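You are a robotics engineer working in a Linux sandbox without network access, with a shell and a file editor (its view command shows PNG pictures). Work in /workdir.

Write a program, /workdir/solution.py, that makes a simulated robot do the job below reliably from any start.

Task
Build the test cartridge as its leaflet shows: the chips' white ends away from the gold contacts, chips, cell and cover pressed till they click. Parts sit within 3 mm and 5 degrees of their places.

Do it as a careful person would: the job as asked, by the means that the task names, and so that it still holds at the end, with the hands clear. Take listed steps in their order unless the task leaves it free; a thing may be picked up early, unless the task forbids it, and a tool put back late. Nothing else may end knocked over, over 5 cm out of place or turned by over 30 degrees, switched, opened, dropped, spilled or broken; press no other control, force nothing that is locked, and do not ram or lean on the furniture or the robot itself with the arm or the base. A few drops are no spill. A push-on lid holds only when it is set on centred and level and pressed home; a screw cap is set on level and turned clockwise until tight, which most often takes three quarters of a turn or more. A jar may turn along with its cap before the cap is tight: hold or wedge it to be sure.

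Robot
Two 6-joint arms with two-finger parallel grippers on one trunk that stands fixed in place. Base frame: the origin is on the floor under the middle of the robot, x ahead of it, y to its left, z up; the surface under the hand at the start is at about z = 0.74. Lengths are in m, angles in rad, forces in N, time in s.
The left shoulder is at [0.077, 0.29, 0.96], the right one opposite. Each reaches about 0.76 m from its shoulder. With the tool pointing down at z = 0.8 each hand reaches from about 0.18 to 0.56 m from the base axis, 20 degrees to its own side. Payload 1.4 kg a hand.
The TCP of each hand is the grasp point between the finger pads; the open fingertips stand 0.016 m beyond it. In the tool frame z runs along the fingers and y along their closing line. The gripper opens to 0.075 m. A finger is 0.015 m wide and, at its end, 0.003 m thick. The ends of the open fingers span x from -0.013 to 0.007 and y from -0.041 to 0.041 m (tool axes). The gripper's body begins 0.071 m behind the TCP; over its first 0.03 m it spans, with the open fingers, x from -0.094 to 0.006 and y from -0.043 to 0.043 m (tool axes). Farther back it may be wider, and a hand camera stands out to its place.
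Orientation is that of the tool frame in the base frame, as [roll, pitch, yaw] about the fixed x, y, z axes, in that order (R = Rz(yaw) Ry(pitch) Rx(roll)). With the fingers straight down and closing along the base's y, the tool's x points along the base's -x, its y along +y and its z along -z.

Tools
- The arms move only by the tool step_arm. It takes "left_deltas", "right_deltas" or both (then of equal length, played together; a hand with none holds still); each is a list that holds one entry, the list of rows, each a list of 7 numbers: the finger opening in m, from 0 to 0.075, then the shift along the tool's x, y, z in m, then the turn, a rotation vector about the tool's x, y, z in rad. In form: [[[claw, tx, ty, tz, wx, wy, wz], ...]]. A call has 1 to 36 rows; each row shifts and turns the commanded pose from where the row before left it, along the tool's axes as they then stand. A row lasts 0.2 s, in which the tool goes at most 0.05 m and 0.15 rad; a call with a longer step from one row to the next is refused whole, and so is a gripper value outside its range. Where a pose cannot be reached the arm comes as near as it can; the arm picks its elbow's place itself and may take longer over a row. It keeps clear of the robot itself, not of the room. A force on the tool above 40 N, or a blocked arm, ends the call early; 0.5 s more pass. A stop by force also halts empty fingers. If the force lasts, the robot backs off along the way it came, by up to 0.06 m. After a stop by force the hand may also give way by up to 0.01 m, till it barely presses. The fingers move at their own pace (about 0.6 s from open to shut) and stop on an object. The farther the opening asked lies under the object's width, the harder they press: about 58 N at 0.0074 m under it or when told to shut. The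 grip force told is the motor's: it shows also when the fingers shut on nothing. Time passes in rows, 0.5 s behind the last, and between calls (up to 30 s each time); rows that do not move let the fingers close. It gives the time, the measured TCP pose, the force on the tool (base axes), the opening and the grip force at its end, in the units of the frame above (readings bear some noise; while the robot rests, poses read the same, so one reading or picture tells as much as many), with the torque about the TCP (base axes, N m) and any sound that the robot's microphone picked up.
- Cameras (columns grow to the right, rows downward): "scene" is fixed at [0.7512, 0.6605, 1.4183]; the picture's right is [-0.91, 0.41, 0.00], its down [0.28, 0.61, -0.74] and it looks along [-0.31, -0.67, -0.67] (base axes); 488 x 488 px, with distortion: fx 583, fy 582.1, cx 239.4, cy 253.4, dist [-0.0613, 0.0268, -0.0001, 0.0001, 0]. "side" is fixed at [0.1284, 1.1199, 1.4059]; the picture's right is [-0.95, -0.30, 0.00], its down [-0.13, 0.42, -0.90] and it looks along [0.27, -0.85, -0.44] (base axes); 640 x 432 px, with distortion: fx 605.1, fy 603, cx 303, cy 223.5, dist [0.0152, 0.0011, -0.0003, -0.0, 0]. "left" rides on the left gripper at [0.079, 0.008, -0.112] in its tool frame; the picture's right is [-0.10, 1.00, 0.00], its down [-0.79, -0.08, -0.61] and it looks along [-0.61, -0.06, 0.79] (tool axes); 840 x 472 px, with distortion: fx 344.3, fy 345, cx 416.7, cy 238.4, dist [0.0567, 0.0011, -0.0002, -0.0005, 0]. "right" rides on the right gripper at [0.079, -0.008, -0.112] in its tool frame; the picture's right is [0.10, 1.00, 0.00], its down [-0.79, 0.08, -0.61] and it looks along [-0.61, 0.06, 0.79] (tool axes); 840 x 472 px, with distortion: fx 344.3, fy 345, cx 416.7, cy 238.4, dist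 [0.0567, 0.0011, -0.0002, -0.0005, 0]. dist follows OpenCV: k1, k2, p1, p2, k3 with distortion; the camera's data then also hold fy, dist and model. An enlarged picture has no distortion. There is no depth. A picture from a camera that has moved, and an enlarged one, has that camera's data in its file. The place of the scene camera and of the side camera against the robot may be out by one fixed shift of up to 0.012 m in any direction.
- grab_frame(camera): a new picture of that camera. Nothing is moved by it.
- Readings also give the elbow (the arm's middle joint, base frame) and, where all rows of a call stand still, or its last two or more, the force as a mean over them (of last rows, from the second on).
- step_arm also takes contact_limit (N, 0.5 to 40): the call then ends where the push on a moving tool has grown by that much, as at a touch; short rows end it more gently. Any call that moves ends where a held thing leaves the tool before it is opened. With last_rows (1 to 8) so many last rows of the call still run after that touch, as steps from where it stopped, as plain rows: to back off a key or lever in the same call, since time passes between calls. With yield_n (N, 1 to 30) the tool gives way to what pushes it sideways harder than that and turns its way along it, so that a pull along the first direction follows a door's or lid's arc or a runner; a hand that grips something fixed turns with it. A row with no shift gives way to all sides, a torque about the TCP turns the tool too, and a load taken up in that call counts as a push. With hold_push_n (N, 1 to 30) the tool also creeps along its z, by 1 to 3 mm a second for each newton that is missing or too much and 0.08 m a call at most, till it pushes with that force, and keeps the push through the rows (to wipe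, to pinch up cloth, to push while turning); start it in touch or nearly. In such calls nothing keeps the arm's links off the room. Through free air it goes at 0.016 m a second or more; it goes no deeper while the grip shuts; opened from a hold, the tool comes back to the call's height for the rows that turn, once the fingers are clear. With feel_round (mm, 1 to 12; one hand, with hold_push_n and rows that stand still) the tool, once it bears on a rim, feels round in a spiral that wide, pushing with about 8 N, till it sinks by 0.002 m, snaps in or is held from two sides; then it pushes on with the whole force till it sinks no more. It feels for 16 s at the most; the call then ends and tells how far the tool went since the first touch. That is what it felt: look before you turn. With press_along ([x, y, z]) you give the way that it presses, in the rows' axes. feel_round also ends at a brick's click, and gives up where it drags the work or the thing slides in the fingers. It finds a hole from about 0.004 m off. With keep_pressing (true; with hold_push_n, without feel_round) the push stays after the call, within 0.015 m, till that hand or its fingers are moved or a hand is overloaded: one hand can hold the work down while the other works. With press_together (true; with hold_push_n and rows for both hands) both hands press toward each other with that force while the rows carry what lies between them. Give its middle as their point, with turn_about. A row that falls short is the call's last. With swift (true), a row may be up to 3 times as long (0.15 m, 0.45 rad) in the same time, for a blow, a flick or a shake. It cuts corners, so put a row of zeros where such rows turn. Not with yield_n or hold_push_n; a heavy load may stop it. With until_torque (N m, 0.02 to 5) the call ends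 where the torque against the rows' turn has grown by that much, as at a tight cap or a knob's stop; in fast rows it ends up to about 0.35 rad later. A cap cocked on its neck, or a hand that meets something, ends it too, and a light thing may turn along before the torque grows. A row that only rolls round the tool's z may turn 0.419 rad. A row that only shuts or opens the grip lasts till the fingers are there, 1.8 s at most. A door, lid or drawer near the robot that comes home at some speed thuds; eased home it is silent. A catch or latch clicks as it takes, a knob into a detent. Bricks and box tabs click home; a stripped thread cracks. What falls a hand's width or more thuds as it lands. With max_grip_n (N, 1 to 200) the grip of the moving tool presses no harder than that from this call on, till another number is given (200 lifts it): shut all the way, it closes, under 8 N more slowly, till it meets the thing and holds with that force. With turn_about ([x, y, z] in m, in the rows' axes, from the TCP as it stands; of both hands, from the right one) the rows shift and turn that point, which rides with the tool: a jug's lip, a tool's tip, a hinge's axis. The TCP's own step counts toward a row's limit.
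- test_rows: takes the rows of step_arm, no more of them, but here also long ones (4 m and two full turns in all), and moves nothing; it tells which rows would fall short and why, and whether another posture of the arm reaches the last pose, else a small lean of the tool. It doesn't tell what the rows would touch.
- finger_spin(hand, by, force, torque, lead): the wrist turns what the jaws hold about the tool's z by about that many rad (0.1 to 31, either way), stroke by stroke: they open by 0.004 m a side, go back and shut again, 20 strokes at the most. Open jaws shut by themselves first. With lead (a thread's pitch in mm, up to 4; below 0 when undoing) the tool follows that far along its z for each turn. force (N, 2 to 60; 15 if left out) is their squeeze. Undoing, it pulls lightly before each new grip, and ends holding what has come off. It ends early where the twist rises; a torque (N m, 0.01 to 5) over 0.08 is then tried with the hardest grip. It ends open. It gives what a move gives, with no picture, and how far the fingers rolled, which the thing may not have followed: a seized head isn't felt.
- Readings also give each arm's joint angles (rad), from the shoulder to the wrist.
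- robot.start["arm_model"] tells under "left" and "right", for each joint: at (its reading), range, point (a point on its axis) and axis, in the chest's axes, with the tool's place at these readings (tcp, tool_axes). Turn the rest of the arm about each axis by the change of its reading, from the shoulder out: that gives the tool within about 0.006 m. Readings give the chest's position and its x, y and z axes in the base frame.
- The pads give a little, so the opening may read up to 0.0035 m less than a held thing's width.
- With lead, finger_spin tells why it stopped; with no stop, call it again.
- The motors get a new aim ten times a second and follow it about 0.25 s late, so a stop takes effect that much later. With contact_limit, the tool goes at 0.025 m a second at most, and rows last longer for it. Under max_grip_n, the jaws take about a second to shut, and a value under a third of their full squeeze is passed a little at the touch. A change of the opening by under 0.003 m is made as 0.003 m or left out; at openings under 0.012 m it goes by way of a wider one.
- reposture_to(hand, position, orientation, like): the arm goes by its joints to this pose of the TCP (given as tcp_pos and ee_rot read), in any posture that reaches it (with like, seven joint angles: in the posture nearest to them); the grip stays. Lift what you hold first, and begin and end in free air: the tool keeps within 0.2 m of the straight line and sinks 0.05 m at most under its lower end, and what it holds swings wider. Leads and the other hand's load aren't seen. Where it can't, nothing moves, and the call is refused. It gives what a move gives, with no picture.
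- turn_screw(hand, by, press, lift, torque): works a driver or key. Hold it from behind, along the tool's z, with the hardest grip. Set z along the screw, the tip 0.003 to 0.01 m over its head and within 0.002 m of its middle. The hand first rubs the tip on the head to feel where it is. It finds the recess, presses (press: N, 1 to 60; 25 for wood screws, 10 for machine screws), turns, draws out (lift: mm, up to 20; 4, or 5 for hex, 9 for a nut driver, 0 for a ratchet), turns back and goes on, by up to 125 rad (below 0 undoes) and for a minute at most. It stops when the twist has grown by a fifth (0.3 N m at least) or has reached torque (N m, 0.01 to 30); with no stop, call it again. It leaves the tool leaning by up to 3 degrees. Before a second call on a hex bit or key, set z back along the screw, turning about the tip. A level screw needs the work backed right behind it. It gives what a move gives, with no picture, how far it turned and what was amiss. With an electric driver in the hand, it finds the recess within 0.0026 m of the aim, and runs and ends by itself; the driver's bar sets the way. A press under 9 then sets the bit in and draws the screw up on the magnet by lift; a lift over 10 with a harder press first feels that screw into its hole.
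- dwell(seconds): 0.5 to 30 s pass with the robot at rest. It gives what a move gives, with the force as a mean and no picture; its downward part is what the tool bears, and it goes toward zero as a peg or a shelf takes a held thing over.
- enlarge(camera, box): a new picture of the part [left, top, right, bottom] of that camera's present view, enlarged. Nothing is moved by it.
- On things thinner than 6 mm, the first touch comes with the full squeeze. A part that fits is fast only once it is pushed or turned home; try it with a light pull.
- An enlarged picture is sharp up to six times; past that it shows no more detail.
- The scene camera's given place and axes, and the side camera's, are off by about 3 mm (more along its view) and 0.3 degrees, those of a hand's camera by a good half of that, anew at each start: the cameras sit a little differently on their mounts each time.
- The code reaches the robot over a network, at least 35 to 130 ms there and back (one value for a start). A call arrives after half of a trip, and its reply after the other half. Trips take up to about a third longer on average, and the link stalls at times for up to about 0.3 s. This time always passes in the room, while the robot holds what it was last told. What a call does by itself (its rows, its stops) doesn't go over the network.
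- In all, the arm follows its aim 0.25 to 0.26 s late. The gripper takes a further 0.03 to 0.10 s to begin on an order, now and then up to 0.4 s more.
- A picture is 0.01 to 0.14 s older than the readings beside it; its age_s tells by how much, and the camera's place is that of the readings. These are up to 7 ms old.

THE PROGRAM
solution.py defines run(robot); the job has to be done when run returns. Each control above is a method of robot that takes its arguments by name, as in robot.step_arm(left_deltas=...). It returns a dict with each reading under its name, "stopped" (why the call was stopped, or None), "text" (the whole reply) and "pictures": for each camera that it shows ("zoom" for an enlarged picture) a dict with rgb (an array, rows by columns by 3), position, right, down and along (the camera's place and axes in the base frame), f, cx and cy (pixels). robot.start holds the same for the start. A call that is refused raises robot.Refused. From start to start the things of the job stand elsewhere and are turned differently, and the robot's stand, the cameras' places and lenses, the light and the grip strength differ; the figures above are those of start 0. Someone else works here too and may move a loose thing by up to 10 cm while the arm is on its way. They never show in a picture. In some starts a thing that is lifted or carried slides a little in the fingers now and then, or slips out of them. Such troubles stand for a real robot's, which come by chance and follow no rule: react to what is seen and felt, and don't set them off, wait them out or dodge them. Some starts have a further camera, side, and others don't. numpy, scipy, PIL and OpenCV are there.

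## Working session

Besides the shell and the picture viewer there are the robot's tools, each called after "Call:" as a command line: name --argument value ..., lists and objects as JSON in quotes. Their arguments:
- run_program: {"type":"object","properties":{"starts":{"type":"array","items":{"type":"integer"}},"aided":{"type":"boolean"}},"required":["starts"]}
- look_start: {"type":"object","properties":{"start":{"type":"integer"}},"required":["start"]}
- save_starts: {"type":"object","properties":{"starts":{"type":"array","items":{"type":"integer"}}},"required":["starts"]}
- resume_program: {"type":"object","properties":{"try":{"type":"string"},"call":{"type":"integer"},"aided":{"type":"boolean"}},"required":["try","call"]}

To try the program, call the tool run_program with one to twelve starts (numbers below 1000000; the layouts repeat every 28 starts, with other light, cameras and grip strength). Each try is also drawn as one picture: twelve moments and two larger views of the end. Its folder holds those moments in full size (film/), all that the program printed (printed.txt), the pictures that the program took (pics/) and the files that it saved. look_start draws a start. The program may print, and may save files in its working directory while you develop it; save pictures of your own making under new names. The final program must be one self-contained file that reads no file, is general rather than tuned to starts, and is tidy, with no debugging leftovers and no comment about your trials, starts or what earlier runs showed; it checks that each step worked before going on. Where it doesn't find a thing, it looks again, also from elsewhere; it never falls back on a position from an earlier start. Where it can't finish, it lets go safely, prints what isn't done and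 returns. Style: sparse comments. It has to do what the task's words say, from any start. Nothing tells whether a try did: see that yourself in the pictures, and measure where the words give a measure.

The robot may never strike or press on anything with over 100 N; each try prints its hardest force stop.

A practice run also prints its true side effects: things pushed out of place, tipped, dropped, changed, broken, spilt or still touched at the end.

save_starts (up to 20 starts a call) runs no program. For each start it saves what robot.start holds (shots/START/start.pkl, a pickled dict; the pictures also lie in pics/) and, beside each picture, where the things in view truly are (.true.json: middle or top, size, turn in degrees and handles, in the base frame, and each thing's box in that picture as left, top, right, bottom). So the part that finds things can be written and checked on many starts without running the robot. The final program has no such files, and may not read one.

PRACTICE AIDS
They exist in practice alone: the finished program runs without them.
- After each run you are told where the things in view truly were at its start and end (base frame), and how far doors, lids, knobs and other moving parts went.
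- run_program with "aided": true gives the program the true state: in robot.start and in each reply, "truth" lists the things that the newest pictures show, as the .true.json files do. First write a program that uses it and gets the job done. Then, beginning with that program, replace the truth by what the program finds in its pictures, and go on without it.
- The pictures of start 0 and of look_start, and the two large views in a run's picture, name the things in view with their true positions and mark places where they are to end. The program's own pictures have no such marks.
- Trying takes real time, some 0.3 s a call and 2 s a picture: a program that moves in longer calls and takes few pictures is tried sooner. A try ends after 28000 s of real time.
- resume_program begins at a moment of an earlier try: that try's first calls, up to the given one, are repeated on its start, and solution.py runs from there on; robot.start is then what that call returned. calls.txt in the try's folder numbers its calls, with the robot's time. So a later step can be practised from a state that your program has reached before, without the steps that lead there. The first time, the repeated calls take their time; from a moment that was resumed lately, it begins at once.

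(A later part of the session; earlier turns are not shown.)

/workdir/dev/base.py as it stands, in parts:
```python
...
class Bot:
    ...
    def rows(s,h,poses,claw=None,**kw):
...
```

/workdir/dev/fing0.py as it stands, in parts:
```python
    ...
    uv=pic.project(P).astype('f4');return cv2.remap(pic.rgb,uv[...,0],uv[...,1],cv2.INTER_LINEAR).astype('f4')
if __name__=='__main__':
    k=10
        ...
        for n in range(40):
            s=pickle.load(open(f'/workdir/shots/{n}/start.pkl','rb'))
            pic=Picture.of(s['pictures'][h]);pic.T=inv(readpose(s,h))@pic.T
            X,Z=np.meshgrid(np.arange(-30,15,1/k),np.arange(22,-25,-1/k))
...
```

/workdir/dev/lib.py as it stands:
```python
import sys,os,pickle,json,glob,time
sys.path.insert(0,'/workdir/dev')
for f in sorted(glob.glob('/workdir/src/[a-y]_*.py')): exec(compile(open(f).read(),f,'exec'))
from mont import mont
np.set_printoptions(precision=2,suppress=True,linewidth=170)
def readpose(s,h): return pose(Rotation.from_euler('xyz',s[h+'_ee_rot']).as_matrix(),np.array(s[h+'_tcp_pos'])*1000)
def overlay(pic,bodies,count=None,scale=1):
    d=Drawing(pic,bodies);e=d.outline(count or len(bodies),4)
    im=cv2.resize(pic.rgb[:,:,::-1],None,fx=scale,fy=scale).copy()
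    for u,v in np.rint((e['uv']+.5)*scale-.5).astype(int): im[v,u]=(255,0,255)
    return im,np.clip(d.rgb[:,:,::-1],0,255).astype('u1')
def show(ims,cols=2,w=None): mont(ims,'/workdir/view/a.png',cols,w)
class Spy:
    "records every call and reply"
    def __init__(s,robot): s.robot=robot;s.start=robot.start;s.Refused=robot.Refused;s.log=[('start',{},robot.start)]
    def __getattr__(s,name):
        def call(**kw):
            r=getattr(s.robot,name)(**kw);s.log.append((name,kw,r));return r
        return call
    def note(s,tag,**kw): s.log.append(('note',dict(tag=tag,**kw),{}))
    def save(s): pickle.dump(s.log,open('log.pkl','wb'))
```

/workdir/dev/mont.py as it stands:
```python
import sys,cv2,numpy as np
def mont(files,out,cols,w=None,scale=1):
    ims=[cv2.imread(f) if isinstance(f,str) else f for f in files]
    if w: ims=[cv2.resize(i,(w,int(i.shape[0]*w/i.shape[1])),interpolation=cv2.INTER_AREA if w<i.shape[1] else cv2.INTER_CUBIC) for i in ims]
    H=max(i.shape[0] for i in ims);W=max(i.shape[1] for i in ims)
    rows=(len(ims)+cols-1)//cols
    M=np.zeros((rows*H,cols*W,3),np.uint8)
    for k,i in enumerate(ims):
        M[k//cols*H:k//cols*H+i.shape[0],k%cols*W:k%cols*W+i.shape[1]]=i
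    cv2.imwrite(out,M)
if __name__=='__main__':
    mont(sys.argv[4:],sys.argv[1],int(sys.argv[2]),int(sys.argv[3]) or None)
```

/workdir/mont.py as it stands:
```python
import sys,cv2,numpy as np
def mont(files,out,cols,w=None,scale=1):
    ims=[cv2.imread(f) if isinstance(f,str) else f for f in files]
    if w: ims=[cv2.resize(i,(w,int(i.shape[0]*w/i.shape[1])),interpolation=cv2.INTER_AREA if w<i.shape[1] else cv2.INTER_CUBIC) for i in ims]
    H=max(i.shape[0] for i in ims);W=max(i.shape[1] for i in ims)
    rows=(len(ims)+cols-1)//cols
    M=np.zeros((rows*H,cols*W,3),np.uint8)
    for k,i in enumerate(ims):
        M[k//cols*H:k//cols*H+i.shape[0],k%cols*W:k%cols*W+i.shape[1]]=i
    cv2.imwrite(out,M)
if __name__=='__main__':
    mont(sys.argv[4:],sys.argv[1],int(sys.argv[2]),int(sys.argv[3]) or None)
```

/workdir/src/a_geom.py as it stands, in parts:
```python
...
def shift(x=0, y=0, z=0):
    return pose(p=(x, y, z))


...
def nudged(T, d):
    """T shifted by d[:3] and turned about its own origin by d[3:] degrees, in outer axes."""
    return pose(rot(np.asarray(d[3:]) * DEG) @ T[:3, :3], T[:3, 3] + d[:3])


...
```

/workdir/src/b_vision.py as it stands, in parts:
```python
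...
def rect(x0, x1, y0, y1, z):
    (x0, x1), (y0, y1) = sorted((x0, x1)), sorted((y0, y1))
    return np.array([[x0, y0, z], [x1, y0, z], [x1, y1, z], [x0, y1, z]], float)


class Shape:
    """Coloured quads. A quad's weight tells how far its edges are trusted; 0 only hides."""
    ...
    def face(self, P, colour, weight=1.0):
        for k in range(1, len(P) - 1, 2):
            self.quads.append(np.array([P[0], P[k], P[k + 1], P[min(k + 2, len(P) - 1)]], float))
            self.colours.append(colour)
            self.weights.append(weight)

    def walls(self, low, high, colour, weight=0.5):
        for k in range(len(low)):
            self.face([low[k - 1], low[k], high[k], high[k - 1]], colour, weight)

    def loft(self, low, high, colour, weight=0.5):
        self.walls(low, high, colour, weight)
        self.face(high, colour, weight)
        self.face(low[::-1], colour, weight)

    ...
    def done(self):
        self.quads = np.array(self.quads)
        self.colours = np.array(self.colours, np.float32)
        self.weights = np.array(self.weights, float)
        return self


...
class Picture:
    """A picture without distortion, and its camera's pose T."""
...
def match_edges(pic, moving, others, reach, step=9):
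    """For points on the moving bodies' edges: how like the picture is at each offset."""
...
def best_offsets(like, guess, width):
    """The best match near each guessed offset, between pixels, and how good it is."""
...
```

Call:
run_program --starts '[1,2,3]'

```text
start 1: the program ran to its end; ended at 106 s after 81 calls; force stops 0; side effects: none; picture: runs/009_start1/film.png
truly, at the start (base frame, m): cartridge board middle [0.573, 0.205, 0.767], turned -90.0 degrees; program chip middle [0.396, -0.086, 0.745], turned -179.0 degrees; picture chip middle [0.415, 0.075, 0.752], turned -104.0 degrees; memory chip middle [0.564, 0.287, 0.756], turned -80.0 degrees; logic chip middle [0.48, -0.105, 0.763], turned -90.0 degrees; coin cell middle [0.48, -0.175, 0.763], turned -90.0 degrees; cartridge cover middle [0.59, -0.192, 0.761], turned -130.0 degrees; cartridge bottom shell middle [0.51, 0.02, 0.757], turned -90.0 degrees; cartridge kit board middle [0.525, 0.02, 0.751], turned -90.0 degrees
truly, at the end (base frame, m): cartridge board middle [0.573, 0.205, 0.767], turned -90.0 degrees; program chip middle [0.396, -0.086, 0.745], turned -179.0 degrees; picture chip middle [0.415, 0.075, 0.752], turned -104.0 degrees; memory chip middle [0.564, 0.287, 0.756], turned -80.0 degrees; logic chip middle [0.48, -0.105, 0.763], turned -90.0 degrees; coin cell middle [0.48, -0.175, 0.763], turned -90.0 degrees; cartridge cover middle [0.59, -0.192, 0.761], turned -130.0 degrees; cartridge bottom shell middle [0.51, 0.02, 0.757], turned -90.0 degrees; cartridge kit board middle [0.525, 0.02, 0.751], turned -90.0 degrees; cartridge leaflet middle [0.765, 0.02, 0.873], turned -90.0 degrees
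wn 1 3     40.9 [-0.8  -0.2   0.9  -0.08  0.02 -0.13] [ 0.64 -4.32  4.23 -0.66 -1.88 -1.04] [-1.1, 0.8, 0.6] 
down 1 3     43.0 [-0.4  -0.2   1.3  -0.08 -0.1  -0.13] [ 0.57 -5.    4.26 -1.8  -0.89 -1.52] [-1.0, 0.7, 1.2] 
down 1 3     45.3 [-0.2  -0.6   1.8  -0.08 -0.1  -0.13] [ 1.03 -3.89  0.17  1.28 -0.72 -1.08] [-0.1, 0.1, 0.8] 
down 1 10    48.8 [ 0.1  -0.7   1.8  -0.08 -0.1  -0.13] [ 0.86 -2.56 -2.26  2.34 -0.78 -1.24] [-0.5, 0.7, 1.4] 
down 1 10    52.3 [-0.3  -0.5   1.   -0.08 -0.1  -0.13] [ 0.97 -3.51  2.78 -1.72 -0.74 -1.13] [0.6, -0.1, 0.7] 
down 1 10    55.8 [-0.5  -0.4   1.3  -0.08 -0.1  -0.13] [ 1.03 -4.85  3.99 -1.57 -0.72 -1.08] [0.0, -1.3, 1.3] 
down 6 0     58.3 [-0.4   0.3   1.4  -0.08  0.02 -0.06] [-0.6  -4.6   2.68  1.15 -1.9  -1.09] [-0.7, 0.2, 0.9] 
down 6 0     60.8 [-0.3  -0.6   1.4  -0.08 -0.04 -0.13] [ 0.95 -2.95 -0.12  1.5  -1.26 -0.95] [-0.1, -1.0, 1.6] 
down 6 0     63.3 [-0.4  -0.2   0.8  -0.03 -0.04 -0.11] [ 0.67 -3.01  2.42 -0.51 -0.5  -1.1 ] [-7.1, 4.7, -0.6] 
down 20 0    68.6 [ 1.   -0.3   1.3  -0.08 -0.04 -0.  ] [-0.9   1.41 -7.67  4.77 -1.14 -0.63] [-0.4, 0.2, 1.4] 
down 20 0    73.9 [ 0.7  -0.1   0.8  -0.08  0.02 -0.02] [-1.11  1.22 -5.48  3.57 -1.79 -0.8 ] [-2.6, 1.7, 0.9] 
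down 20 0    79.2 [ 1.9  -0.1   0.2  -0.08  0.02 -0.02] [ -2.45   6.3  -12.29   4.99  -2.28  -2.08] [0.5, -1.2, 0.9] 
down 6 6     82.9 [ 1.6  -0.2  -0.5   0.03 -0.04 -0.02] [-1.19  6.61 -9.88  2.59  0.2  -1.77] [0.1, 0.0, 1.6] 
down 6 6     86.6 [ 1.8  -0.3   0.    0.03  0.02  0.05] [ -1.37   7.95 -14.65   7.13   0.06  -0.6 ] [0.8, -0.3, 0.8] 
down 6 6     90.3 [ 1.7   0.    0.3  -0.03 -0.04 -0.04] [-1.96  4.84 -9.84  3.58 -1.03 -2.48] [0.0, -0.6, 1.1] 
contact      91.8 [ 2.   -0.7   0.1  -0.02  0.02 -0.03] [ -1.25   8.87 -16.66   7.5   -1.12  -1.57] [-5.4, 3.2, 1.5] 
contact      93.3 [ 2.1  -0.5   0.5  -0.08 -0.1  -0.07] [ -1.66   5.9  -12.34   3.62  -1.34  -2.7 ] [0.5, -0.9, 0.3] 
contact      95.1 [ 2.    0.    0.1  -0.03 -0.1  -0.04] [-2.11  5.35 -9.74  2.04 -0.57 -2.83] [1.0, -1.4, 0.8] 
dither       97.8 [ 2.3   0.5  -1.4  -0.02 -0.04 -0.04] [-3.44  7.93 -8.49 -1.14 -1.48 -4.05] [-1.7, 1.1, -1.6] 
dither       100.5 [ 1.9   0.6  -1.7   0.08  0.13  0.06] [ -3.11  10.31 -12.43   4.42  -0.81  -1.92] [-0.7, -0.2, -1.4] 
dither       103.2 [ 2.1   0.5  -1.1   0.03 -0.1   0.05] [-2.68  6.75 -7.43 -0.95  0.6  -2.27] [-2.2, 1.4, -0.8] 
dither       106.0 [ 2.3   1.1  -0.8   0.03  0.02  0.05] [-4.3   7.22 -9.93  2.5  -1.01 -3.42] [1.2, -1.9, 0.2]

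start 2: the program ran to its end; ended at 107 s after 81 calls; force stops 0; side effects: none; picture: runs/009_start2/film.png
truly, at the start (base frame, m): cartridge board middle [0.573, 0.155, 0.767], turned -90.0 degrees; program chip middle [0.383, 0.184, 0.745], turned 171.0 degrees; picture chip middle [0.431, -0.057, 0.756], turned 38.0 degrees; memory chip middle [0.442, 0.003, 0.756], turned 148.0 degrees; logic chip middle [0.48, -0.155, 0.763], turned -90.0 degrees; coin cell middle [0.48, -0.225, 0.763], turned -90.0 degrees; cartridge cover middle [0.598, -0.049, 0.761], turned 79.0 degrees; cartridge bottom shell middle [0.51, -0.03, 0.757], turned -90.0 degrees; cartridge kit board middle [0.525, -0.03, 0.751], turned -90.0 degrees
truly, at the end (base frame, m): cartridge board middle [0.573, 0.155, 0.767], turned -90.0 degrees; program chip middle [0.383, 0.184, 0.745], turned 171.0 degrees; picture chip middle [0.431, -0.057, 0.756], turned 38.0 degrees; memory chip middle [0.442, 0.003, 0.756], turned 148.0 degrees; logic chip middle [0.48, -0.155, 0.763], turned -90.0 degrees; coin cell middle [0.48, -0.225, 0.763], turned -90.0 degrees; cartridge cover middle [0.598, -0.049, 0.761], turned 79.0 degrees; cartridge bottom shell middle [0.51, -0.03, 0.757], turned -90.0 degrees; cartridge kit board middle [0.525, -0.03, 0.751], turned -90.0 degrees; cartridge leaflet middle [0.755, -0.078, 0.873], turned -90.0 degrees
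 [ 0.    0.5   1.8  -0.29  0.02 -0.16] [-2.52 -6.38  4.56 -1.48 -6.04 -3.41] [0.3, 0.0, 1.2] 
down 1 3     43.7 [-0.1   0.    0.8  -0.19  0.08 -0.05] [-1.13 -2.2   0.66  0.71 -3.96 -0.68] [-1.2, 2.1, 0.4] 
down 1 3     45.9 [-0.3  -0.4   0.4  -0.19  0.08 -0.05] [-0.22 -1.42  0.86 -0.07 -3.63  0.19] [-3.6, 3.1, -0.1] 
down 1 10    49.4 [-0.1  -1.4   0.3  -0.19  0.08 -0.18] [ 1.14  1.65 -4.33  1.86 -3.93 -0.6 ] [0.0, -0.4, -0.1] 
down 1 10    52.9 [-0.7  -0.2  -1.1  -0.08  0.19 -0.  ] [ 0.07  1.24  1.6  -0.6  -2.84  1.12] [1.9, -1.5, 0.1] 
down 1 10    56.4 [ 0.3   0.    0.9  -0.19  0.08  0.  ] [-1.52 -0.75 -2.42  2.47 -3.74 -0.1 ] [-0.9, 1.3, 1.0] 
down 6 0     59.0 [-0.1   0.1   0.9  -0.29 -0.04 -0.11] [-1.5  -5.32  6.53 -4.98 -4.86 -1.86] [0.3, 0.3, 0.7] 
down 6 0     61.5 [ 0.2  -0.3   0.9  -0.19  0.08  0.  ] [-0.9  -0.36 -3.15  2.94 -3.52  0.5 ] [0.1, 0.8, 1.7] 
down 6 0     64.0 [-0.1  -0.3   0.3  -0.08  0.19 -0.07] [-0.49  1.75 -5.06  5.17 -3.47 -0.55] [-2.9, 1.9, 0.4] 
down 20 0    69.3 [ 1.7   0.5   1.4  -0.19  0.08  0.  ] [ -3.94   2.45 -10.27   6.59  -4.62  -2.41] [1.8, -1.2, 0.8] 
down 20 0    74.7 [ 1.1  -0.2  -0.2  -0.08  0.19 -0.  ] [ -1.94   6.62 -11.91   7.09  -3.56  -0.8 ] [-2.0, 1.7, 0.6] 
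down 20 0    80.2 [ 2.2   0.6   0.5  -0.19  0.13  0.  ] [ -4.85   5.93 -13.14   6.66  -5.46  -3.08] [-1.9, 0.1, 0.9] 
down 6 6     83.9 [ 1.4   0.4  -1.6  -0.08  0.19  0.05] [-3.25  8.07 -8.78  2.45 -3.67 -1.1 ] [1.0, -1.3, 0.0] 
down 6 6     87.6 [ 0.8   0.7  -0.8   0.03  0.31 -0.01] [ -2.95   6.73 -10.16   7.7   -3.43  -2.06] [3.2, -2.3, -0.5] 
down 6 6     91.3 [ 2.    0.2  -0.2  -0.19  0.08  0.  ] [ -3.76   6.26 -10.66   3.21  -4.56  -2.24] [0.2, 0.3, -0.7] 
contact      92.9 [ 2.5   0.9  -0.8  -0.19  0.08  0.  ] [-5.51  7.05 -9.61  0.98 -5.19 -3.91] [-4.0, 1.8, 1.1] 
contact      94.5 [ 1.8   0.1  -0.2  -0.19  0.02  0.  ] [-3.18  4.97 -8.08  1.17 -3.83 -1.89] [3.6, -3.2, 1.0] 
contact      96.0 [ 1.   -0.3   0.4  -0.19  0.13 -0.06] [-2.05  3.81 -8.88  4.87 -4.88 -1.53] [-1.6, 2.4, 0.9] 
dither       98.8 [ 3.5   0.1  -0.4  -0.19 -0.1   0.  ] [ -4.69   9.76 -15.57   1.76  -3.36  -3.74] [-3.1, 1.9, 0.3] 
dither       101.5 [ 1.4   1.9  -2.5  -0.02  0.25  0.08] [-5.65  6.91 -3.19 -1.01 -4.03 -3.06] [2.4, -2.2, -0.9] 
dither       104.2 [ 3.    1.2  -2.   -0.08  0.13  0.05] [ -6.19  11.55 -13.24   1.89  -4.23  -4.12] [1.4, -0.1, 0.6] 
dither       107.0 [ 2.8   1.6  -0.9  -0.08  0.13  0.05] [ -6.65   8.45 -12.06   3.72  -4.4   -4.56] [2.7, -1.9, -0.6]

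start 3: the program ran to its end; ended at 106 s after 81 calls; force stops 0; side effects: none; picture: runs/009_start3/film.png
truly, at the start (base frame, m): cartridge board middle [0.573, 0.255, 0.767], turned -90.0 degrees; program chip middle [0.435, 0.209, 0.756], turned -86.0 degrees; picture chip middle [0.397, 0.015, 0.745], turned 151.0 degrees; memory chip middle [0.527, 0.374, 0.745], turned -35.0 degrees; logic chip middle [0.48, -0.055, 0.763], turned -90.0 degrees; coin cell middle [0.48, -0.125, 0.763], turned -90.0 degrees; cartridge cover middle [0.598, 0.055, 0.761], turned -96.0 degrees
truly, at the end (base frame, m): cartridge board middle [0.573, 0.255, 0.767], turned -90.0 degrees; program chip middle [0.435, 0.209, 0.756], turned -86.0 degrees; picture chip middle [0.397, 0.015, 0.745], turned 151.0 degrees; memory chip middle [0.527, 0.374, 0.745], turned -35.0 degrees; logic chip middle [0.48, -0.055, 0.763], turned -90.0 degrees; coin cell middle [0.48, -0.125, 0.763], turned -90.0 degrees; cartridge cover middle [0.598, 0.055, 0.761], turned -96.0 degrees; cartridge bottom shell middle [0.51, 0.07, 0.757], turned -90.0 degrees; cartridge kit board middle [0.525, 0.07, 0.751], turned -90.0 degrees; cartridge leaflet middle [0.755, 0.057, 0.873], turned -90.0 degrees
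   1.1  -0.19  0.02  0.  ] [-0.04 -3.57  2.1   0.22 -2.69  1.12] [-0.6, -0.4, 1.4] 
down 1 3     43.2 [-0.8   0.3  -0.2  -0.08  0.02  0.05] [-0.04 -3.77  7.7  -4.13 -0.98  1.36] [0.3, -0.5, -0.5] 
down 1 3     45.3 [ 0.4  -0.7   1.3  -0.19 -0.1   0.  ] [ 0.13 -1.55 -1.97  0.54 -1.6   0.86] [-0.1, 0.9, 0.9] 
down 1 10    48.8 [ 0.4  -0.9   2.   -0.19 -0.1   0.  ] [ 0.47 -1.9  -4.22  3.21 -1.48  1.19] [-0.3, 0.2, 1.0] 
down 1 10    52.3 [ 0.5  -1.    1.2  -0.19 -0.1   0.  ] [ 0.52 -0.31 -3.84  1.25 -1.46  1.24] [-0.9, 0.1, 0.7] 
down 1 10    55.8 [-0.7   0.4  -0.3  -0.08  0.02  0.05] [-0.33 -3.54  7.7  -4.42 -1.08  1.09] [1.4, -0.9, -0.2] 
down 6 0     58.3 [ 0.2  -0.7   1.5  -0.08  0.02  0.05] [ 0.54  0.23 -6.63  6.32 -0.77  1.91] [0.2, 0.3, 0.7] 
down 6 0     60.8 [-0.1   0.3   1.   -0.08  0.08  0.05] [-1.02 -1.95 -0.77  3.18 -1.84  0.63] [-2.5, 2.5, 0.3] 
down 6 0     63.3 [-0.7   0.3   0.8  -0.08  0.13  0.05] [-0.54 -3.05  1.83  2.67 -2.18  1.29] [1.9, -0.9, 0.5] 
down 20 0    68.6 [ 0.    0.2   0.7  -0.08  0.02  0.05] [-0.77 -1.78  0.37  1.05 -1.24  0.66] [0.9, -0.3, 1.0] 
down 20 0    73.8 [ 1.2  -0.7   1.1  -0.08  0.02  0.17] [ -0.48   4.62 -13.03   8.56  -0.41   2.85] [0.2, -0.8, 0.8] 
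down 20 0    79.1 [ 1.5  -0.1   1.1  -0.08  0.02  0.17] [ -1.84   4.18 -12.2    7.86  -0.9    1.56] [1.2, -0.9, 1.1] 
down 6 6     82.8 [ 1.6  -1.    1.7  -0.08 -0.1   0.05] [ -0.14   4.19 -14.23   8.05   0.02   0.85] [0.5, -0.3, 0.5] 
down 6 6     86.5 [ 3.1  -0.5   1.6  -0.08 -0.1   0.28] [ -2.45   9.08 -22.8   12.11   0.63   2.47] [-0.7, 0.3, 0.1] 
down 6 6     90.2 [ 2.9   0.5   0.8  -0.08 -0.1   0.28] [ -3.93   6.77 -15.25   6.54   0.09   1.05] [0.1, -0.6, 1.8] 
contact      91.7 [ 3.1  -0.1   1.4  -0.19 -0.21  0.23] [ -3.32   5.52 -14.87   4.73  -0.37   0.98] [2.1, -2.7, 0.9] 
contact      93.2 [ 2.   -0.5   2.4  -0.08 -0.1   0.17] [ -1.33   3.81 -16.43  10.81   0.31   1.62] [0.1, 0.5, 1.4] 
contact      94.8 [ 3.4   0.    1.8  -0.19 -0.21  0.18] [ -3.87   5.74 -16.88   6.17  -0.94  -0.51] [-1.3, 0.5, 1.0] 
dither       97.5 [ 3.5   0.    0.   -0.08 -0.1   0.28] [ -3.75  11.2  -20.1    6.99   0.16   1.23] [-3.0, 2.0, 0.1] 
dither       100.2 [ 2.8  -0.1  -0.4  -0.08 -0.1   0.17] [ -2.9    9.12 -14.6    3.32  -0.26   0.12] [-1.1, 0.0, -0.2] 
dither       102.8 [ 3.3   0.7  -0.1  -0.19 -0.21  0.18] [-4.95  5.93 -9.38 -1.75 -1.34 -1.54] [-4.1, 2.7, 0.1] 
dither       105.5 [ 2.9   1.1   1.   -0.08 -0.21  0.22] [-4.62  3.24 -9.12  1.8   0.5  -0.98] [-3.5, 2.6, 0.2]
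```

```bash
cd /workdir; cat runs/*_start1/printed.txt; tail -40 runs/*_start2/printed.txt
```

```text
arrive       18.7 [-0.3  -0.4   1.2  -0.08 -0.1  -0.24] [ 0.69 -4.24  3.33 -2.04 -1.57 -3.31] [-3.1, 2.6, 1.3] 
zero         19.4 [ 0.2  -0.3   1.   -0.08 -0.1  -0.24] [-0.04 -2.45  0.9  -1.57 -1.84 -4.01] [-3.3, 1.4, -0.7] 
zero         20.2 [ 0.2  -0.3   1.   -0.08 -0.1  -0.24] [-0.04 -2.45  0.9  -1.57 -1.84 -4.01] [-3.0, 2.4, -0.2] 
zero         20.9 [ 0.2  -0.3   1.   -0.08 -0.1  -0.24] [-0.04 -2.45  0.9  -1.57 -1.84 -4.01] [-4.5, 1.2, -0.3] 
zero         21.7 [ 0.2  -0.3   1.   -0.08 -0.1  -0.24] [-0.04 -2.45  0.9  -1.57 -1.84 -4.01] [-2.5, 2.7, 0.7] 
zero         22.4 [ 0.2  -0.3   1.   -0.08 -0.1  -0.24] [-0.04 -2.45  0.9  -1.57 -1.84 -4.01] [-2.8, 1.6, 0.0] 
zero         23.2 [ 0.1  -0.3   1.2  -0.08 -0.1  -0.24] [ 0.08 -3.04  1.16 -1.21 -1.8  -3.9 ] [-2.3, 2.2, -0.8] 
zero8        25.3 [ 0.1  -0.3   1.2  -0.08 -0.1  -0.13] [ 0.18 -2.77  0.61 -0.47 -1.03 -1.89] [-2.1, 1.2, -0.4] 
zero8        27.5 [ 0.1  -0.3   1.1  -0.08 -0.1  -0.13] [ 0.18 -2.65  0.81 -0.78 -1.03 -1.89] [-1.9, 1.3, -0.4] 
zero8        29.6 [ 0.1  -0.3   1.1  -0.08 -0.1  -0.13] [ 0.18 -2.65  0.81 -0.78 -1.03 -1.89] [-1.4, 0.8, 0.6] 
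dwell        31.2 [ 0.2  -0.3   1.1  -0.08 -0.1  -0.13] [ 0.07 -2.29  0.15 -0.51 -1.07 -2.  ] [-1.3, 0.9, 0.1] 
dwell        32.7 [ 0.2  -0.3   1.1  -0.08 -0.1  -0.13] [ 0.07 -2.29  0.15 -0.51 -1.07 -2.  ] [-1.5, -0.3, 1.1] 
dwell        34.3 [ 0.2  -0.3   1.1  -0.08 -0.1  -0.13] [ 0.07 -2.29  0.15 -0.51 -1.07 -2.  ] [-1.9, 0.6, 0.0] 
down 1 0     35.8 [-0.7   0.4   1.2   0.03  0.02 -0.19] [ 0.02 -4.89  3.97  0.73 -0.96 -3.28] [-7.1, 4.6, 0.5] 
down 1 0     37.3 [-0.2  -0.5   1.6  -0.08 -0.1  -0.13] [ 0.86 -3.89  1.01  0.41 -0.78 -1.24] [0.1, -0.8, 1.4] 
down 1 0     38.8 [-0.3  -0.8   1.4  -0.08 -0.1  -0.13] [ 1.48 -3.25  0.64  0.27 -0.55 -0.65] [-0.3, -0.2, 2.4] 
down 1 3     40.9 [-0.8  -0.2   0.9  -0.08  0.02 -0.13] [ 0.64 -4.32  4.23 -0.66 -1.88 -1.04] [-1.1, 0.8, 0.6] 
down 1 3     43.0 [-0.4  -0.2   1.3  -0.08 -0.1  -0.13] [ 0.57 -5.    4.26 -1.8  -0.89 -1.52] [-1.0, 0.7, 1.2] 
down 1 3     45.3 [-0.2  -0.6   1.8  -0.08 -0.1  -0.13] [ 1.03 -3.89  0.17  1.28 -0.72 -1.08] [-0.1, 0.1, 0.8] 
down 1 10    48.8 [ 0.1  -0.7   1.8  -0.08 -0.1  -0.13] [ 0.86 -2.56 -2.26  2.34 -0.78 -1.24] [-0.5, 0.7, 1.4] 
down 1 10    52.3 [-0.3  -0.5   1.   -0.08 -0.1  -0.13] [ 0.97 -3.51  2.78 -1.72 -0.74 -1.13] [0.6, -0.1, 0.7] 
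down 1 10    55.8 [-0.5  -0.4   1.3  -0.08 -0.1  -0.13] [ 1.03 -4.85  3.99 -1.57 -0.72 -1.08] [0.0, -1.3, 1.3] 
down 6 0     58.3 [-0.4   0.3   1.4  -0.08  0.02 -0.06] [-0.6  -4.6   2.68  1.15 -1.9  -1.09] [-0.7, 0.2, 0.9] 
down 6 0     60.8 [-0.3  -0.6   1.4  -0.08 -0.04 -0.13] [ 0.95 -2.95 -0.12  1.5  -1.26 -0.95] [-0.1, -1.0, 1.6] 
down 6 0     63.3 [-0.4  -0.2   0.8  -0.03 -0.04 -0.11] [ 0.67 -3.01  2.42 -0.51 -0.5  -1.1 ] [-7.1, 4.7, -0.6] 
down 20 0    68.6 [ 1.   -0.3   1.3  -0.08 -0.04 -0.  ] [-0.9   1.41 -7.67  4.77 -1.14 -0.63] [-0.4, 0.2, 1.4] 
down 20 0    73.9 [ 0.7  -0.1   0.8  -0.08  0.02 -0.02] [-1.11  1.22 -5.48  3.57 -1.79 -0.8 ] [-2.6, 1.7, 0.9] 
down 20 0    79.2 [ 1.9  -0.1   0.2  -0.08  0.02 -0.02] [ -2.45   6.3  -12.29   4.99  -2.28  -2.08] [0.5, -1.2, 0.9] 
down 6 6     82.9 [ 1.6  -0.2  -0.5   0.03 -0.04 -0.02] [-1.19  6.61 -9.88  2.59  0.2  -1.77] [0.1, 0.0, 1.6] 
down 6 6     86.6 [ 1.8  -0.3   0.    0.03  0.02  0.05] [ -1.37   7.95 -14.65   7.13   0.06  -0.6 ] [0.8, -0.3, 0.8] 
down 6 6     90.3 [ 1.7   0.    0.3  -0.03 -0.04 -0.04] [-1.96  4.84 -9.84  3.58 -1.03 -2.48] [0.0, -0.6, 1.1] 
contact      91.8 [ 2.   -0.7   0.1  -0.02  0.02 -0.03] [ -1.25   8.87 -16.66   7.5   -1.12  -1.57] [-5.4, 3.2, 1.5] 
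contact      93.3 [ 2.1  -0.5   0.5  -0.08 -0.1  -0.07] [ -1.66   5.9  -12.34   3.62  -1.34  -2.7 ] [0.5, -0.9, 0.3] 
contact      95.1 [ 2.    0.    0.1  -0.03 -0.1  -0.04] [-2.11  5.35 -9.74  2.04 -0.57 -2.83] [1.0, -1.4, 0.8] 
dither       97.8 [ 2.3   0.5  -1.4  -0.02 -0.04 -0.04] [-3.44  7.93 -8.49 -1.14 -1.48 -4.05] [-1.7, 1.1, -1.6] 
dither       100.5 [ 1.9   0.6  -1.7   0.08  0.13  0.06] [ -3.11  10.31 -12.43   4.42  -0.81  -1.92] [-0.7, -0.2, -1.4] 
dither       103.2 [ 2.1   0.5  -1.1   0.03 -0.1   0.05] [-2.68  6.75 -7.43 -0.95  0.6  -2.27] [-2.2, 1.4, -0.8] 
dither       106.0 [ 2.3   1.1  -0.8   0.03  0.02  0.05] [-4.3   7.22 -9.93  2.5  -1.01 -3.42] [1.2, -1.9, 0.2] 
arrive       19.2 [-1.6   2.2   1.7  -0.29 -0.1  -0.23] [ -3.32 -18.01  26.51 -13.99  -5.75  -5.72] [-3.3, 2.5, 0.7] 
zero         20.0 [-1.6   2.2   1.7  -0.29 -0.1  -0.1 ] [ -3.21 -17.72  25.94 -13.2   -4.91  -3.52] [-4.0, 2.9, 0.0] 
zero         20.7 [-1.5   2.2   1.7  -0.29 -0.1  -0.1 ] [ -3.32 -17.36  25.29 -12.94  -4.95  -3.63] [-3.3, 2.9, 0.7] 
zero         21.5 [-1.5   2.2   1.7  -0.29 -0.1  -0.1 ] [ -3.32 -17.36  25.29 -12.94  -4.95  -3.63] [-3.7, 2.7, 0.2] 
zero         22.2 [-1.5   2.2   1.7  -0.29 -0.1  -0.1 ] [ -3.32 -17.36  25.29 -12.94  -4.95  -3.63] [-3.4, 3.1, 0.1] 
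zero         23.0 [-1.5   2.2   1.7  -0.29 -0.1  -0.1 ] [ -3.32 -17.36  25.29 -12.94  -4.95  -3.63] [-3.4, 1.6, 0.4] 
zero         23.8 [-1.5   2.2   1.7  -0.29 -0.1  -0.1 ] [ -3.32 -17.36  25.29 -12.94  -4.95  -3.63] [-2.8, 1.5, -0.3] 
zero8        25.9 [-1.4   2.2   1.7  -0.29 -0.1  -0.1 ] [ -3.43 -17.    24.65 -12.68  -4.99  -3.74] [-2.1, 1.6, 0.4] 
zero8        28.1 [-1.4   2.2   1.7  -0.29 -0.1  -0.1 ] [ -3.43 -17.    24.65 -12.68  -4.99  -3.74] [-2.6, 2.8, 0.1] 
zero8        30.3 [-1.4   2.2   1.7  -0.29 -0.1  -0.1 ] [ -3.43 -17.    24.65 -12.68  -4.99  -3.74] [-3.2, 1.2, -0.6] 
dwell        31.8 [-1.4   2.2   1.6  -0.29 -0.1  -0.1 ] [ -3.43 -16.89  24.84 -12.99  -4.99  -3.74] [-0.5, 1.1, 0.2] 
dwell        33.4 [-1.4   2.2   1.6  -0.29 -0.1  -0.1 ] [ -3.43 -16.89  24.84 -12.99  -4.99  -3.74] [-2.0, 1.4, -0.1] 
dwell        34.9 [-1.4   2.2   1.6  -0.29 -0.1  -0.1 ] [ -3.43 -16.89  24.84 -12.99  -4.99  -3.74] [-1.5, 0.8, 0.5] 
down 1 0     36.4 [-1.3   1.9   2.9  -0.19  0.02 -0.06] [ -2.85 -14.66  14.98  -2.45  -4.14  -2.7 ] [1.0, 0.9, 0.3] 
down 1 0     38.0 [-0.6   0.1   1.4  -0.19  0.13 -0.18] [-1.04 -4.47  2.16  1.9  -5.24 -2.48] [-1.2, 0.9, 1.4] 
down 1 0     39.5 [-0.5   0.6   1.6  -0.29  0.02 -0.11] [-2.09 -8.07  8.44 -3.39 -5.59 -2.22] [-0.3, 0.5, 1.4] 
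down 1 3     41.6 [ 0.    0.5   1.8  -0.29  0.02 -0.16] [-2.52 -6.38  4.56 -1.48 -6.04 -3.41] [0.3, 0.0, 1.2] 
down 1 3     43.7 [-0.1   0.    0.8  -0.19  0.08 -0.05] [-1.13 -2.2   0.66  0.71 -3.96 -0.68] [-1.2, 2.1, 0.4] 
down 1 3     45.9 [-0.3  -0.4   0.4  -0.19  0.08 -0.05] [-0.22 -1.42  0.86 -0.07 -3.63  0.19] [-3.6, 3.1, -0.1] 
down 1 10    49.4 [-0.1  -1.4   0.3  -0.19  0.08 -0.18] [ 1.14  1.65 -4.33  1.86 -3.93 -0.6 ] [0.0, -0.4, -0.1] 
down 1 10    52.9 [-0.7  -0.2  -1.1  -0.08  0.19 -0.  ] [ 0.07  1.24  1.6  -0.6  -2.84  1.12] [1.9, -1.5, 0.1] 
down 1 10    56.4 [ 0.3   0.    0.9  -0.19  0.08  0.  ] [-1.52 -0.75 -2.42  2.47 -3.74 -0.1 ] [-0.9, 1.3, 1.0] 
down 6 0     59.0 [-0.1   0.1   0.9  -0.29 -0.04 -0.11] [-1.5  -5.32  6.53 -4.98 -4.86 -1.86] [0.3, 0.3, 0.7] 
down 6 0     61.5 [ 0.2  -0.3   0.9  -0.19  0.08  0.  ] [-0.9  -0.36 -3.15  2.94 -3.52  0.5 ] [0.1, 0.8, 1.7] 
down 6 0     64.0 [-0.1  -0.3   0.3  -0.08  0.19 -0.07] [-0.49  1.75 -5.06  5.17 -3.47 -0.55] [-2.9, 1.9, 0.4] 
down 20 0    69.3 [ 1.7   0.5   1.4  -0.19  0.08  0.  ] [ -3.94   2.45 -10.27   6.59  -4.62  -2.41] [1.8, -1.2, 0.8] 
down 20 0    74.7 [ 1.1  -0.2  -0.2  -0.08  0.19 -0.  ] [ -1.94   6.62 -11.91   7.09  -3.56  -0.8 ] [-2.0, 1.7, 0.6] 
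down 20 0    80.2 [ 2.2   0.6   0.5  -0.19  0.13  0.  ] [ -4.85   5.93 -13.14   6.66  -5.46  -3.08] [-1.9, 0.1, 0.9] 
down 6 6     83.9 [ 1.4   0.4  -1.6  -0.08  0.19  0.05] [-3.25  8.07 -8.78  2.45 -3.67 -1.1 ] [1.0, -1.3, 0.0] 
down 6 6     87.6 [ 0.8   0.7  -0.8   0.03  0.31 -0.01] [ -2.95   6.73 -10.16   7.7   -3.43  -2.06] [3.2, -2.3, -0.5] 
down 6 6     91.3 [ 2.    0.2  -0.2  -0.19  0.08  0.  ] [ -3.76   6.26 -10.66   3.21  -4.56  -2.24] [0.2, 0.3, -0.7] 
contact      92.9 [ 2.5   0.9  -0.8  -0.19  0.08  0.  ] [-5.51  7.05 -9.61  0.98 -5.19 -3.91] [-4.0, 1.8, 1.1] 
contact      94.5 [ 1.8   0.1  -0.2  -0.19  0.02  0.  ] [-3.18  4.97 -8.08  1.17 -3.83 -1.89] [3.6, -3.2, 1.0] 
contact      96.0 [ 1.   -0.3   0.4  -0.19  0.13 -0.06] [-2.05  3.81 -8.88  4.87 -4.88 -1.53] [-1.6, 2.4, 0.9] 
dither       98.8 [ 3.5   0.1  -0.4  -0.19 -0.1   0.  ] [ -4.69   9.76 -15.57   1.76  -3.36  -3.74] [-3.1, 1.9, 0.3] 
dither       101.5 [ 1.4   1.9  -2.5  -0.02  0.25  0.08] [-5.65  6.91 -3.19 -1.01 -4.03 -3.06] [2.4, -2.2, -0.9] 
dither       104.2 [ 3.    1.2  -2.   -0.08  0.13  0.05] [ -6.19  11.55 -13.24   1.89  -4.23  -4.12] [1.4, -0.1, 0.6] 
dither       107.0 [ 2.8   1.6  -0.9  -0.08  0.13  0.05] [ -6.65   8.45 -12.06   3.72  -4.4   -4.56] [2.7, -1.9, -0.6] 
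```

```bash
cd /workdir/dev
cat > fing1.py <<'E'
from lib import *
from types import SimpleNamespace as NS
F0=dict(zt=15,xt0=-5,xt1=5,tt=2.2, z1=13,x10=-7.5,x11=6.5,t1=3, x20=-27,x21=7,t2=6.5,z2=-12, x30=-38,x31=7,t3=12)
def finger(p,d,weight=1):
    p=NS(**p);s=Shape()
    L=[rect(x0,x1,0,d*t,z) for x0,x1,t,z in ((p.x30,p.x31,p.t3,-25),(p.x20,p.x21,p.t2,p.z2),(p.x10,p.x11,p.t1,p.z1),(p.xt0,p.xt1,p.tt,p.zt))]
    for a,b in zip(L,L[1:]): s.walls(a,b,(20,18,15),weight)
    s.face(L[-1],(20,18,15),weight)
    s.loft(rect(-94,7,0,d*32,-66),L[0],(20,18,15),0)
    return s.done()
def load():
    groups=[]
    for f in sorted(glob.glob('/workdir/runs/00[89]_*/log.pkl')):
        L=pickle.load(open(f,'rb'))
        for h in HANDS:
            g=[]
            for i,(n,kw,r) in enumerate(L):
                if n=='note' and kw['tag']=='fing' and kw['h']==h:
                    pic=Picture.of(L[i+1][2]['pictures']['zoom']);pic.T=inv(kw['read'])@pic.T;g.append((pic,kw['w']*1000))
            groups.append(dict(h=h,pics=g,M0=g[0][0].T.copy(),M=g[0][0].T.copy()))
    for n in range(4,40):
        s=pickle.load(open(f'/workdir/shots/{n}/start.pkl','rb'))
        for h in HANDS:
            pic=Picture.of(s['pictures'][h]);pic.T=inv(readpose(s,h))@pic.T
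            pic=pic.cut((250,140),(590,340))
            groups.append(dict(h=h,pics=[(pic,74.95)],M0=pic.T.copy(),M=pic.T.copy()))
    return groups
if __name__=='__main__':
    G=load();P=dict(F0);keys=list(P)
    for it,rad in enumerate([4,4,3,2,1.5,1,1,1,1,1]):
        S=[finger(P,d) for d in SIDES];dV=[[(finger({**P,k:P[k]+.01},d).quads-S[i].quads)/.01 for k in keys] for i,d in enumerate(SIDES)]
        N=6*len(G)+len(keys);rows=[]
        for gi,g in enumerate(G):
            for pic,w in g['pics']:
                pic.T=g['M'];part=pic.cut((0,0),(pic.w,pic.h),min(1,11/(rad*pic.fx/150)))
                e=match_edges(part,[(S[i],shift(y=d*w/2)) for i,d in enumerate(SIDES)],[],12,5)
                J=np.zeros((len(e['P']),N));J[:,6*gi:6*gi+6]=-np.c_[e['pull'],np.cross(e['P']-pic.T[:3,3],e['pull'])*DEG]
                for bi in (0,1):
                    m=e['body']==bi;t=e['t'][m][:,None]
                    for j,d in enumerate(dV[bi]):
                        dp=d[e['index'][m],e['corner'][m]]*(1-t)+d[e['index'][m],(e['corner'][m]+1)%4]*t
                        J[m,6*len(G)+j]=(dp*e['pull'][m]).sum(1)
                rows.append((J,e['like'],e['weight']))
        J,like,wt=(np.concatenate(x) for x in zip(*rows))
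        K=np.r_[np.tile(.5/np.array([1.5,1.5,1.5,.15,.15,.15])**2,len(G)),np.full(len(keys),.05)]
        g0=np.r_[np.concatenate([gap(g['M'],g['M0']) for g in G]),[F0[k]-P[k] for k in keys]]
        d=np.zeros(N)
        for width in (8,5,3,2,1.5,1.2):
            off,good=best_offsets(like,J@d,width*1.5)
            w=wt*(good.clip(.4,1)-.4)/.6/(1+((off-J@d)/width)**2)**2
            H=(J.T*w)@J+np.diag(K);d=np.linalg.solve(H,(J.T*w)@off+K*g0)
        r=off-J@d;print(it,len(r),'rms',np.sqrt((w*r*r).sum()/w.sum()).round(2),((good>.6)&(abs(r)<1.5)).mean())
        for gi,g in enumerate(G): g['M']=nudged(g['M'],d[6*gi:6*gi+6])
        for j,k in enumerate(keys): P[k]+=d[-len(keys)+j]
    sd=np.sqrt(np.diag(np.linalg.inv(H)))[-len(keys):]
    print(', '.join(f'{k}={P[k]:.2f}({s:.2f})' for k,s in zip(keys,sd)))
    for h in HANDS:
        D=np.array([gap(g['M0'],g['M']) for g in G if g['h']==h]);print(h,D.mean(0),D.std(0));print(D[:4])
        D=np.array([g['M'][:3,3] for g in G if g['h']==h]);print(h,D.mean(0),D.std(0))
        D=np.array([g['M0'][:3,3] for g in G if g['h']==h]);print(h,D.mean(0),D.std(0))
    ims=[]
    for pic,w in G[0]['pics']:
        pic.T=G[0]['M'];ims.append(overlay(pic,[(S[i],shift(y=d*w/2)) for i,d in enumerate(SIDES)])[0])
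    show(ims);pickle.dump(P,open('finger.pkl','wb'))
E
rm -f ../view/a.png; python fing1.py
```

```text
0 9205 rms 0.33 0.9490494296577947
1 8933 rms 0.3 0.9711183253106459
2 9699 rms 0.32 0.9559748427672956
3 11200 rms 0.34 0.9389285714285714
4 12624 rms 0.36 0.9148447401774398
5 13993 rms 0.37 0.8892303294504396
6 14072 rms 0.36 0.8872939169982945
7 14014 rms 0.36 0.8877551020408163
8 14080 rms 0.36 0.8880681818181818
9 14081 rms 0.36 0.8886442724238335
zt=14.64(0.25), xt0=-4.28(2.36), xt1=4.18(2.14), tt=2.20(4.47), z1=14.44(0.24), x10=-5.96(0.24), x11=6.15(0.24), t1=2.77(0.01), x20=-26.62(0.24), x21=6.01(0.24), t2=7.66(0.02), z2=-12.40(0.25), x30=-32.10(0.29), x31=6.49(0.24), t3=12.49(0.10)
left [ 0.03 -0.02  0.01 -0.01  0.01  0.  ] [1.41 1.43 1.56 0.08 0.03 0.08]
[[ 0.24 -2.5   0.75 -0.   -0.04  0.17]
 [-0.24  2.74 -0.01 -0.05  0.07 -0.26]
 [ 2.5   0.25 -0.49 -0.04  0.02 -0.02]
 [-1.46 -0.53  2.01 -0.24  0.04 -0.3 ]]
left [  78.98    7.69 -112.83] [1.29 1.09 1.54]
left [  78.94    7.71 -112.84] [0.81 0.9  0.12]
right [-0.07  0.1  -0.   -0.01  0.   -0.03] [1.44 1.18 1.4  0.08 0.05 0.06]
[[ 1.26 -1.21  2.3   0.12 -0.13  0.04]
 [ 0.91  0.64 -0.96 -0.03  0.01 -0.07]
 [-1.05  1.21  0.76  0.19 -0.11  0.02]
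 [ 1.15  1.12  0.38  0.03 -0.03 -0.19]]
right [  78.89   -7.62 -112.71] [1.38 1.2  1.4 ]
right [  78.96   -7.73 -112.7 ] [0.41 0.41 0.19]
```

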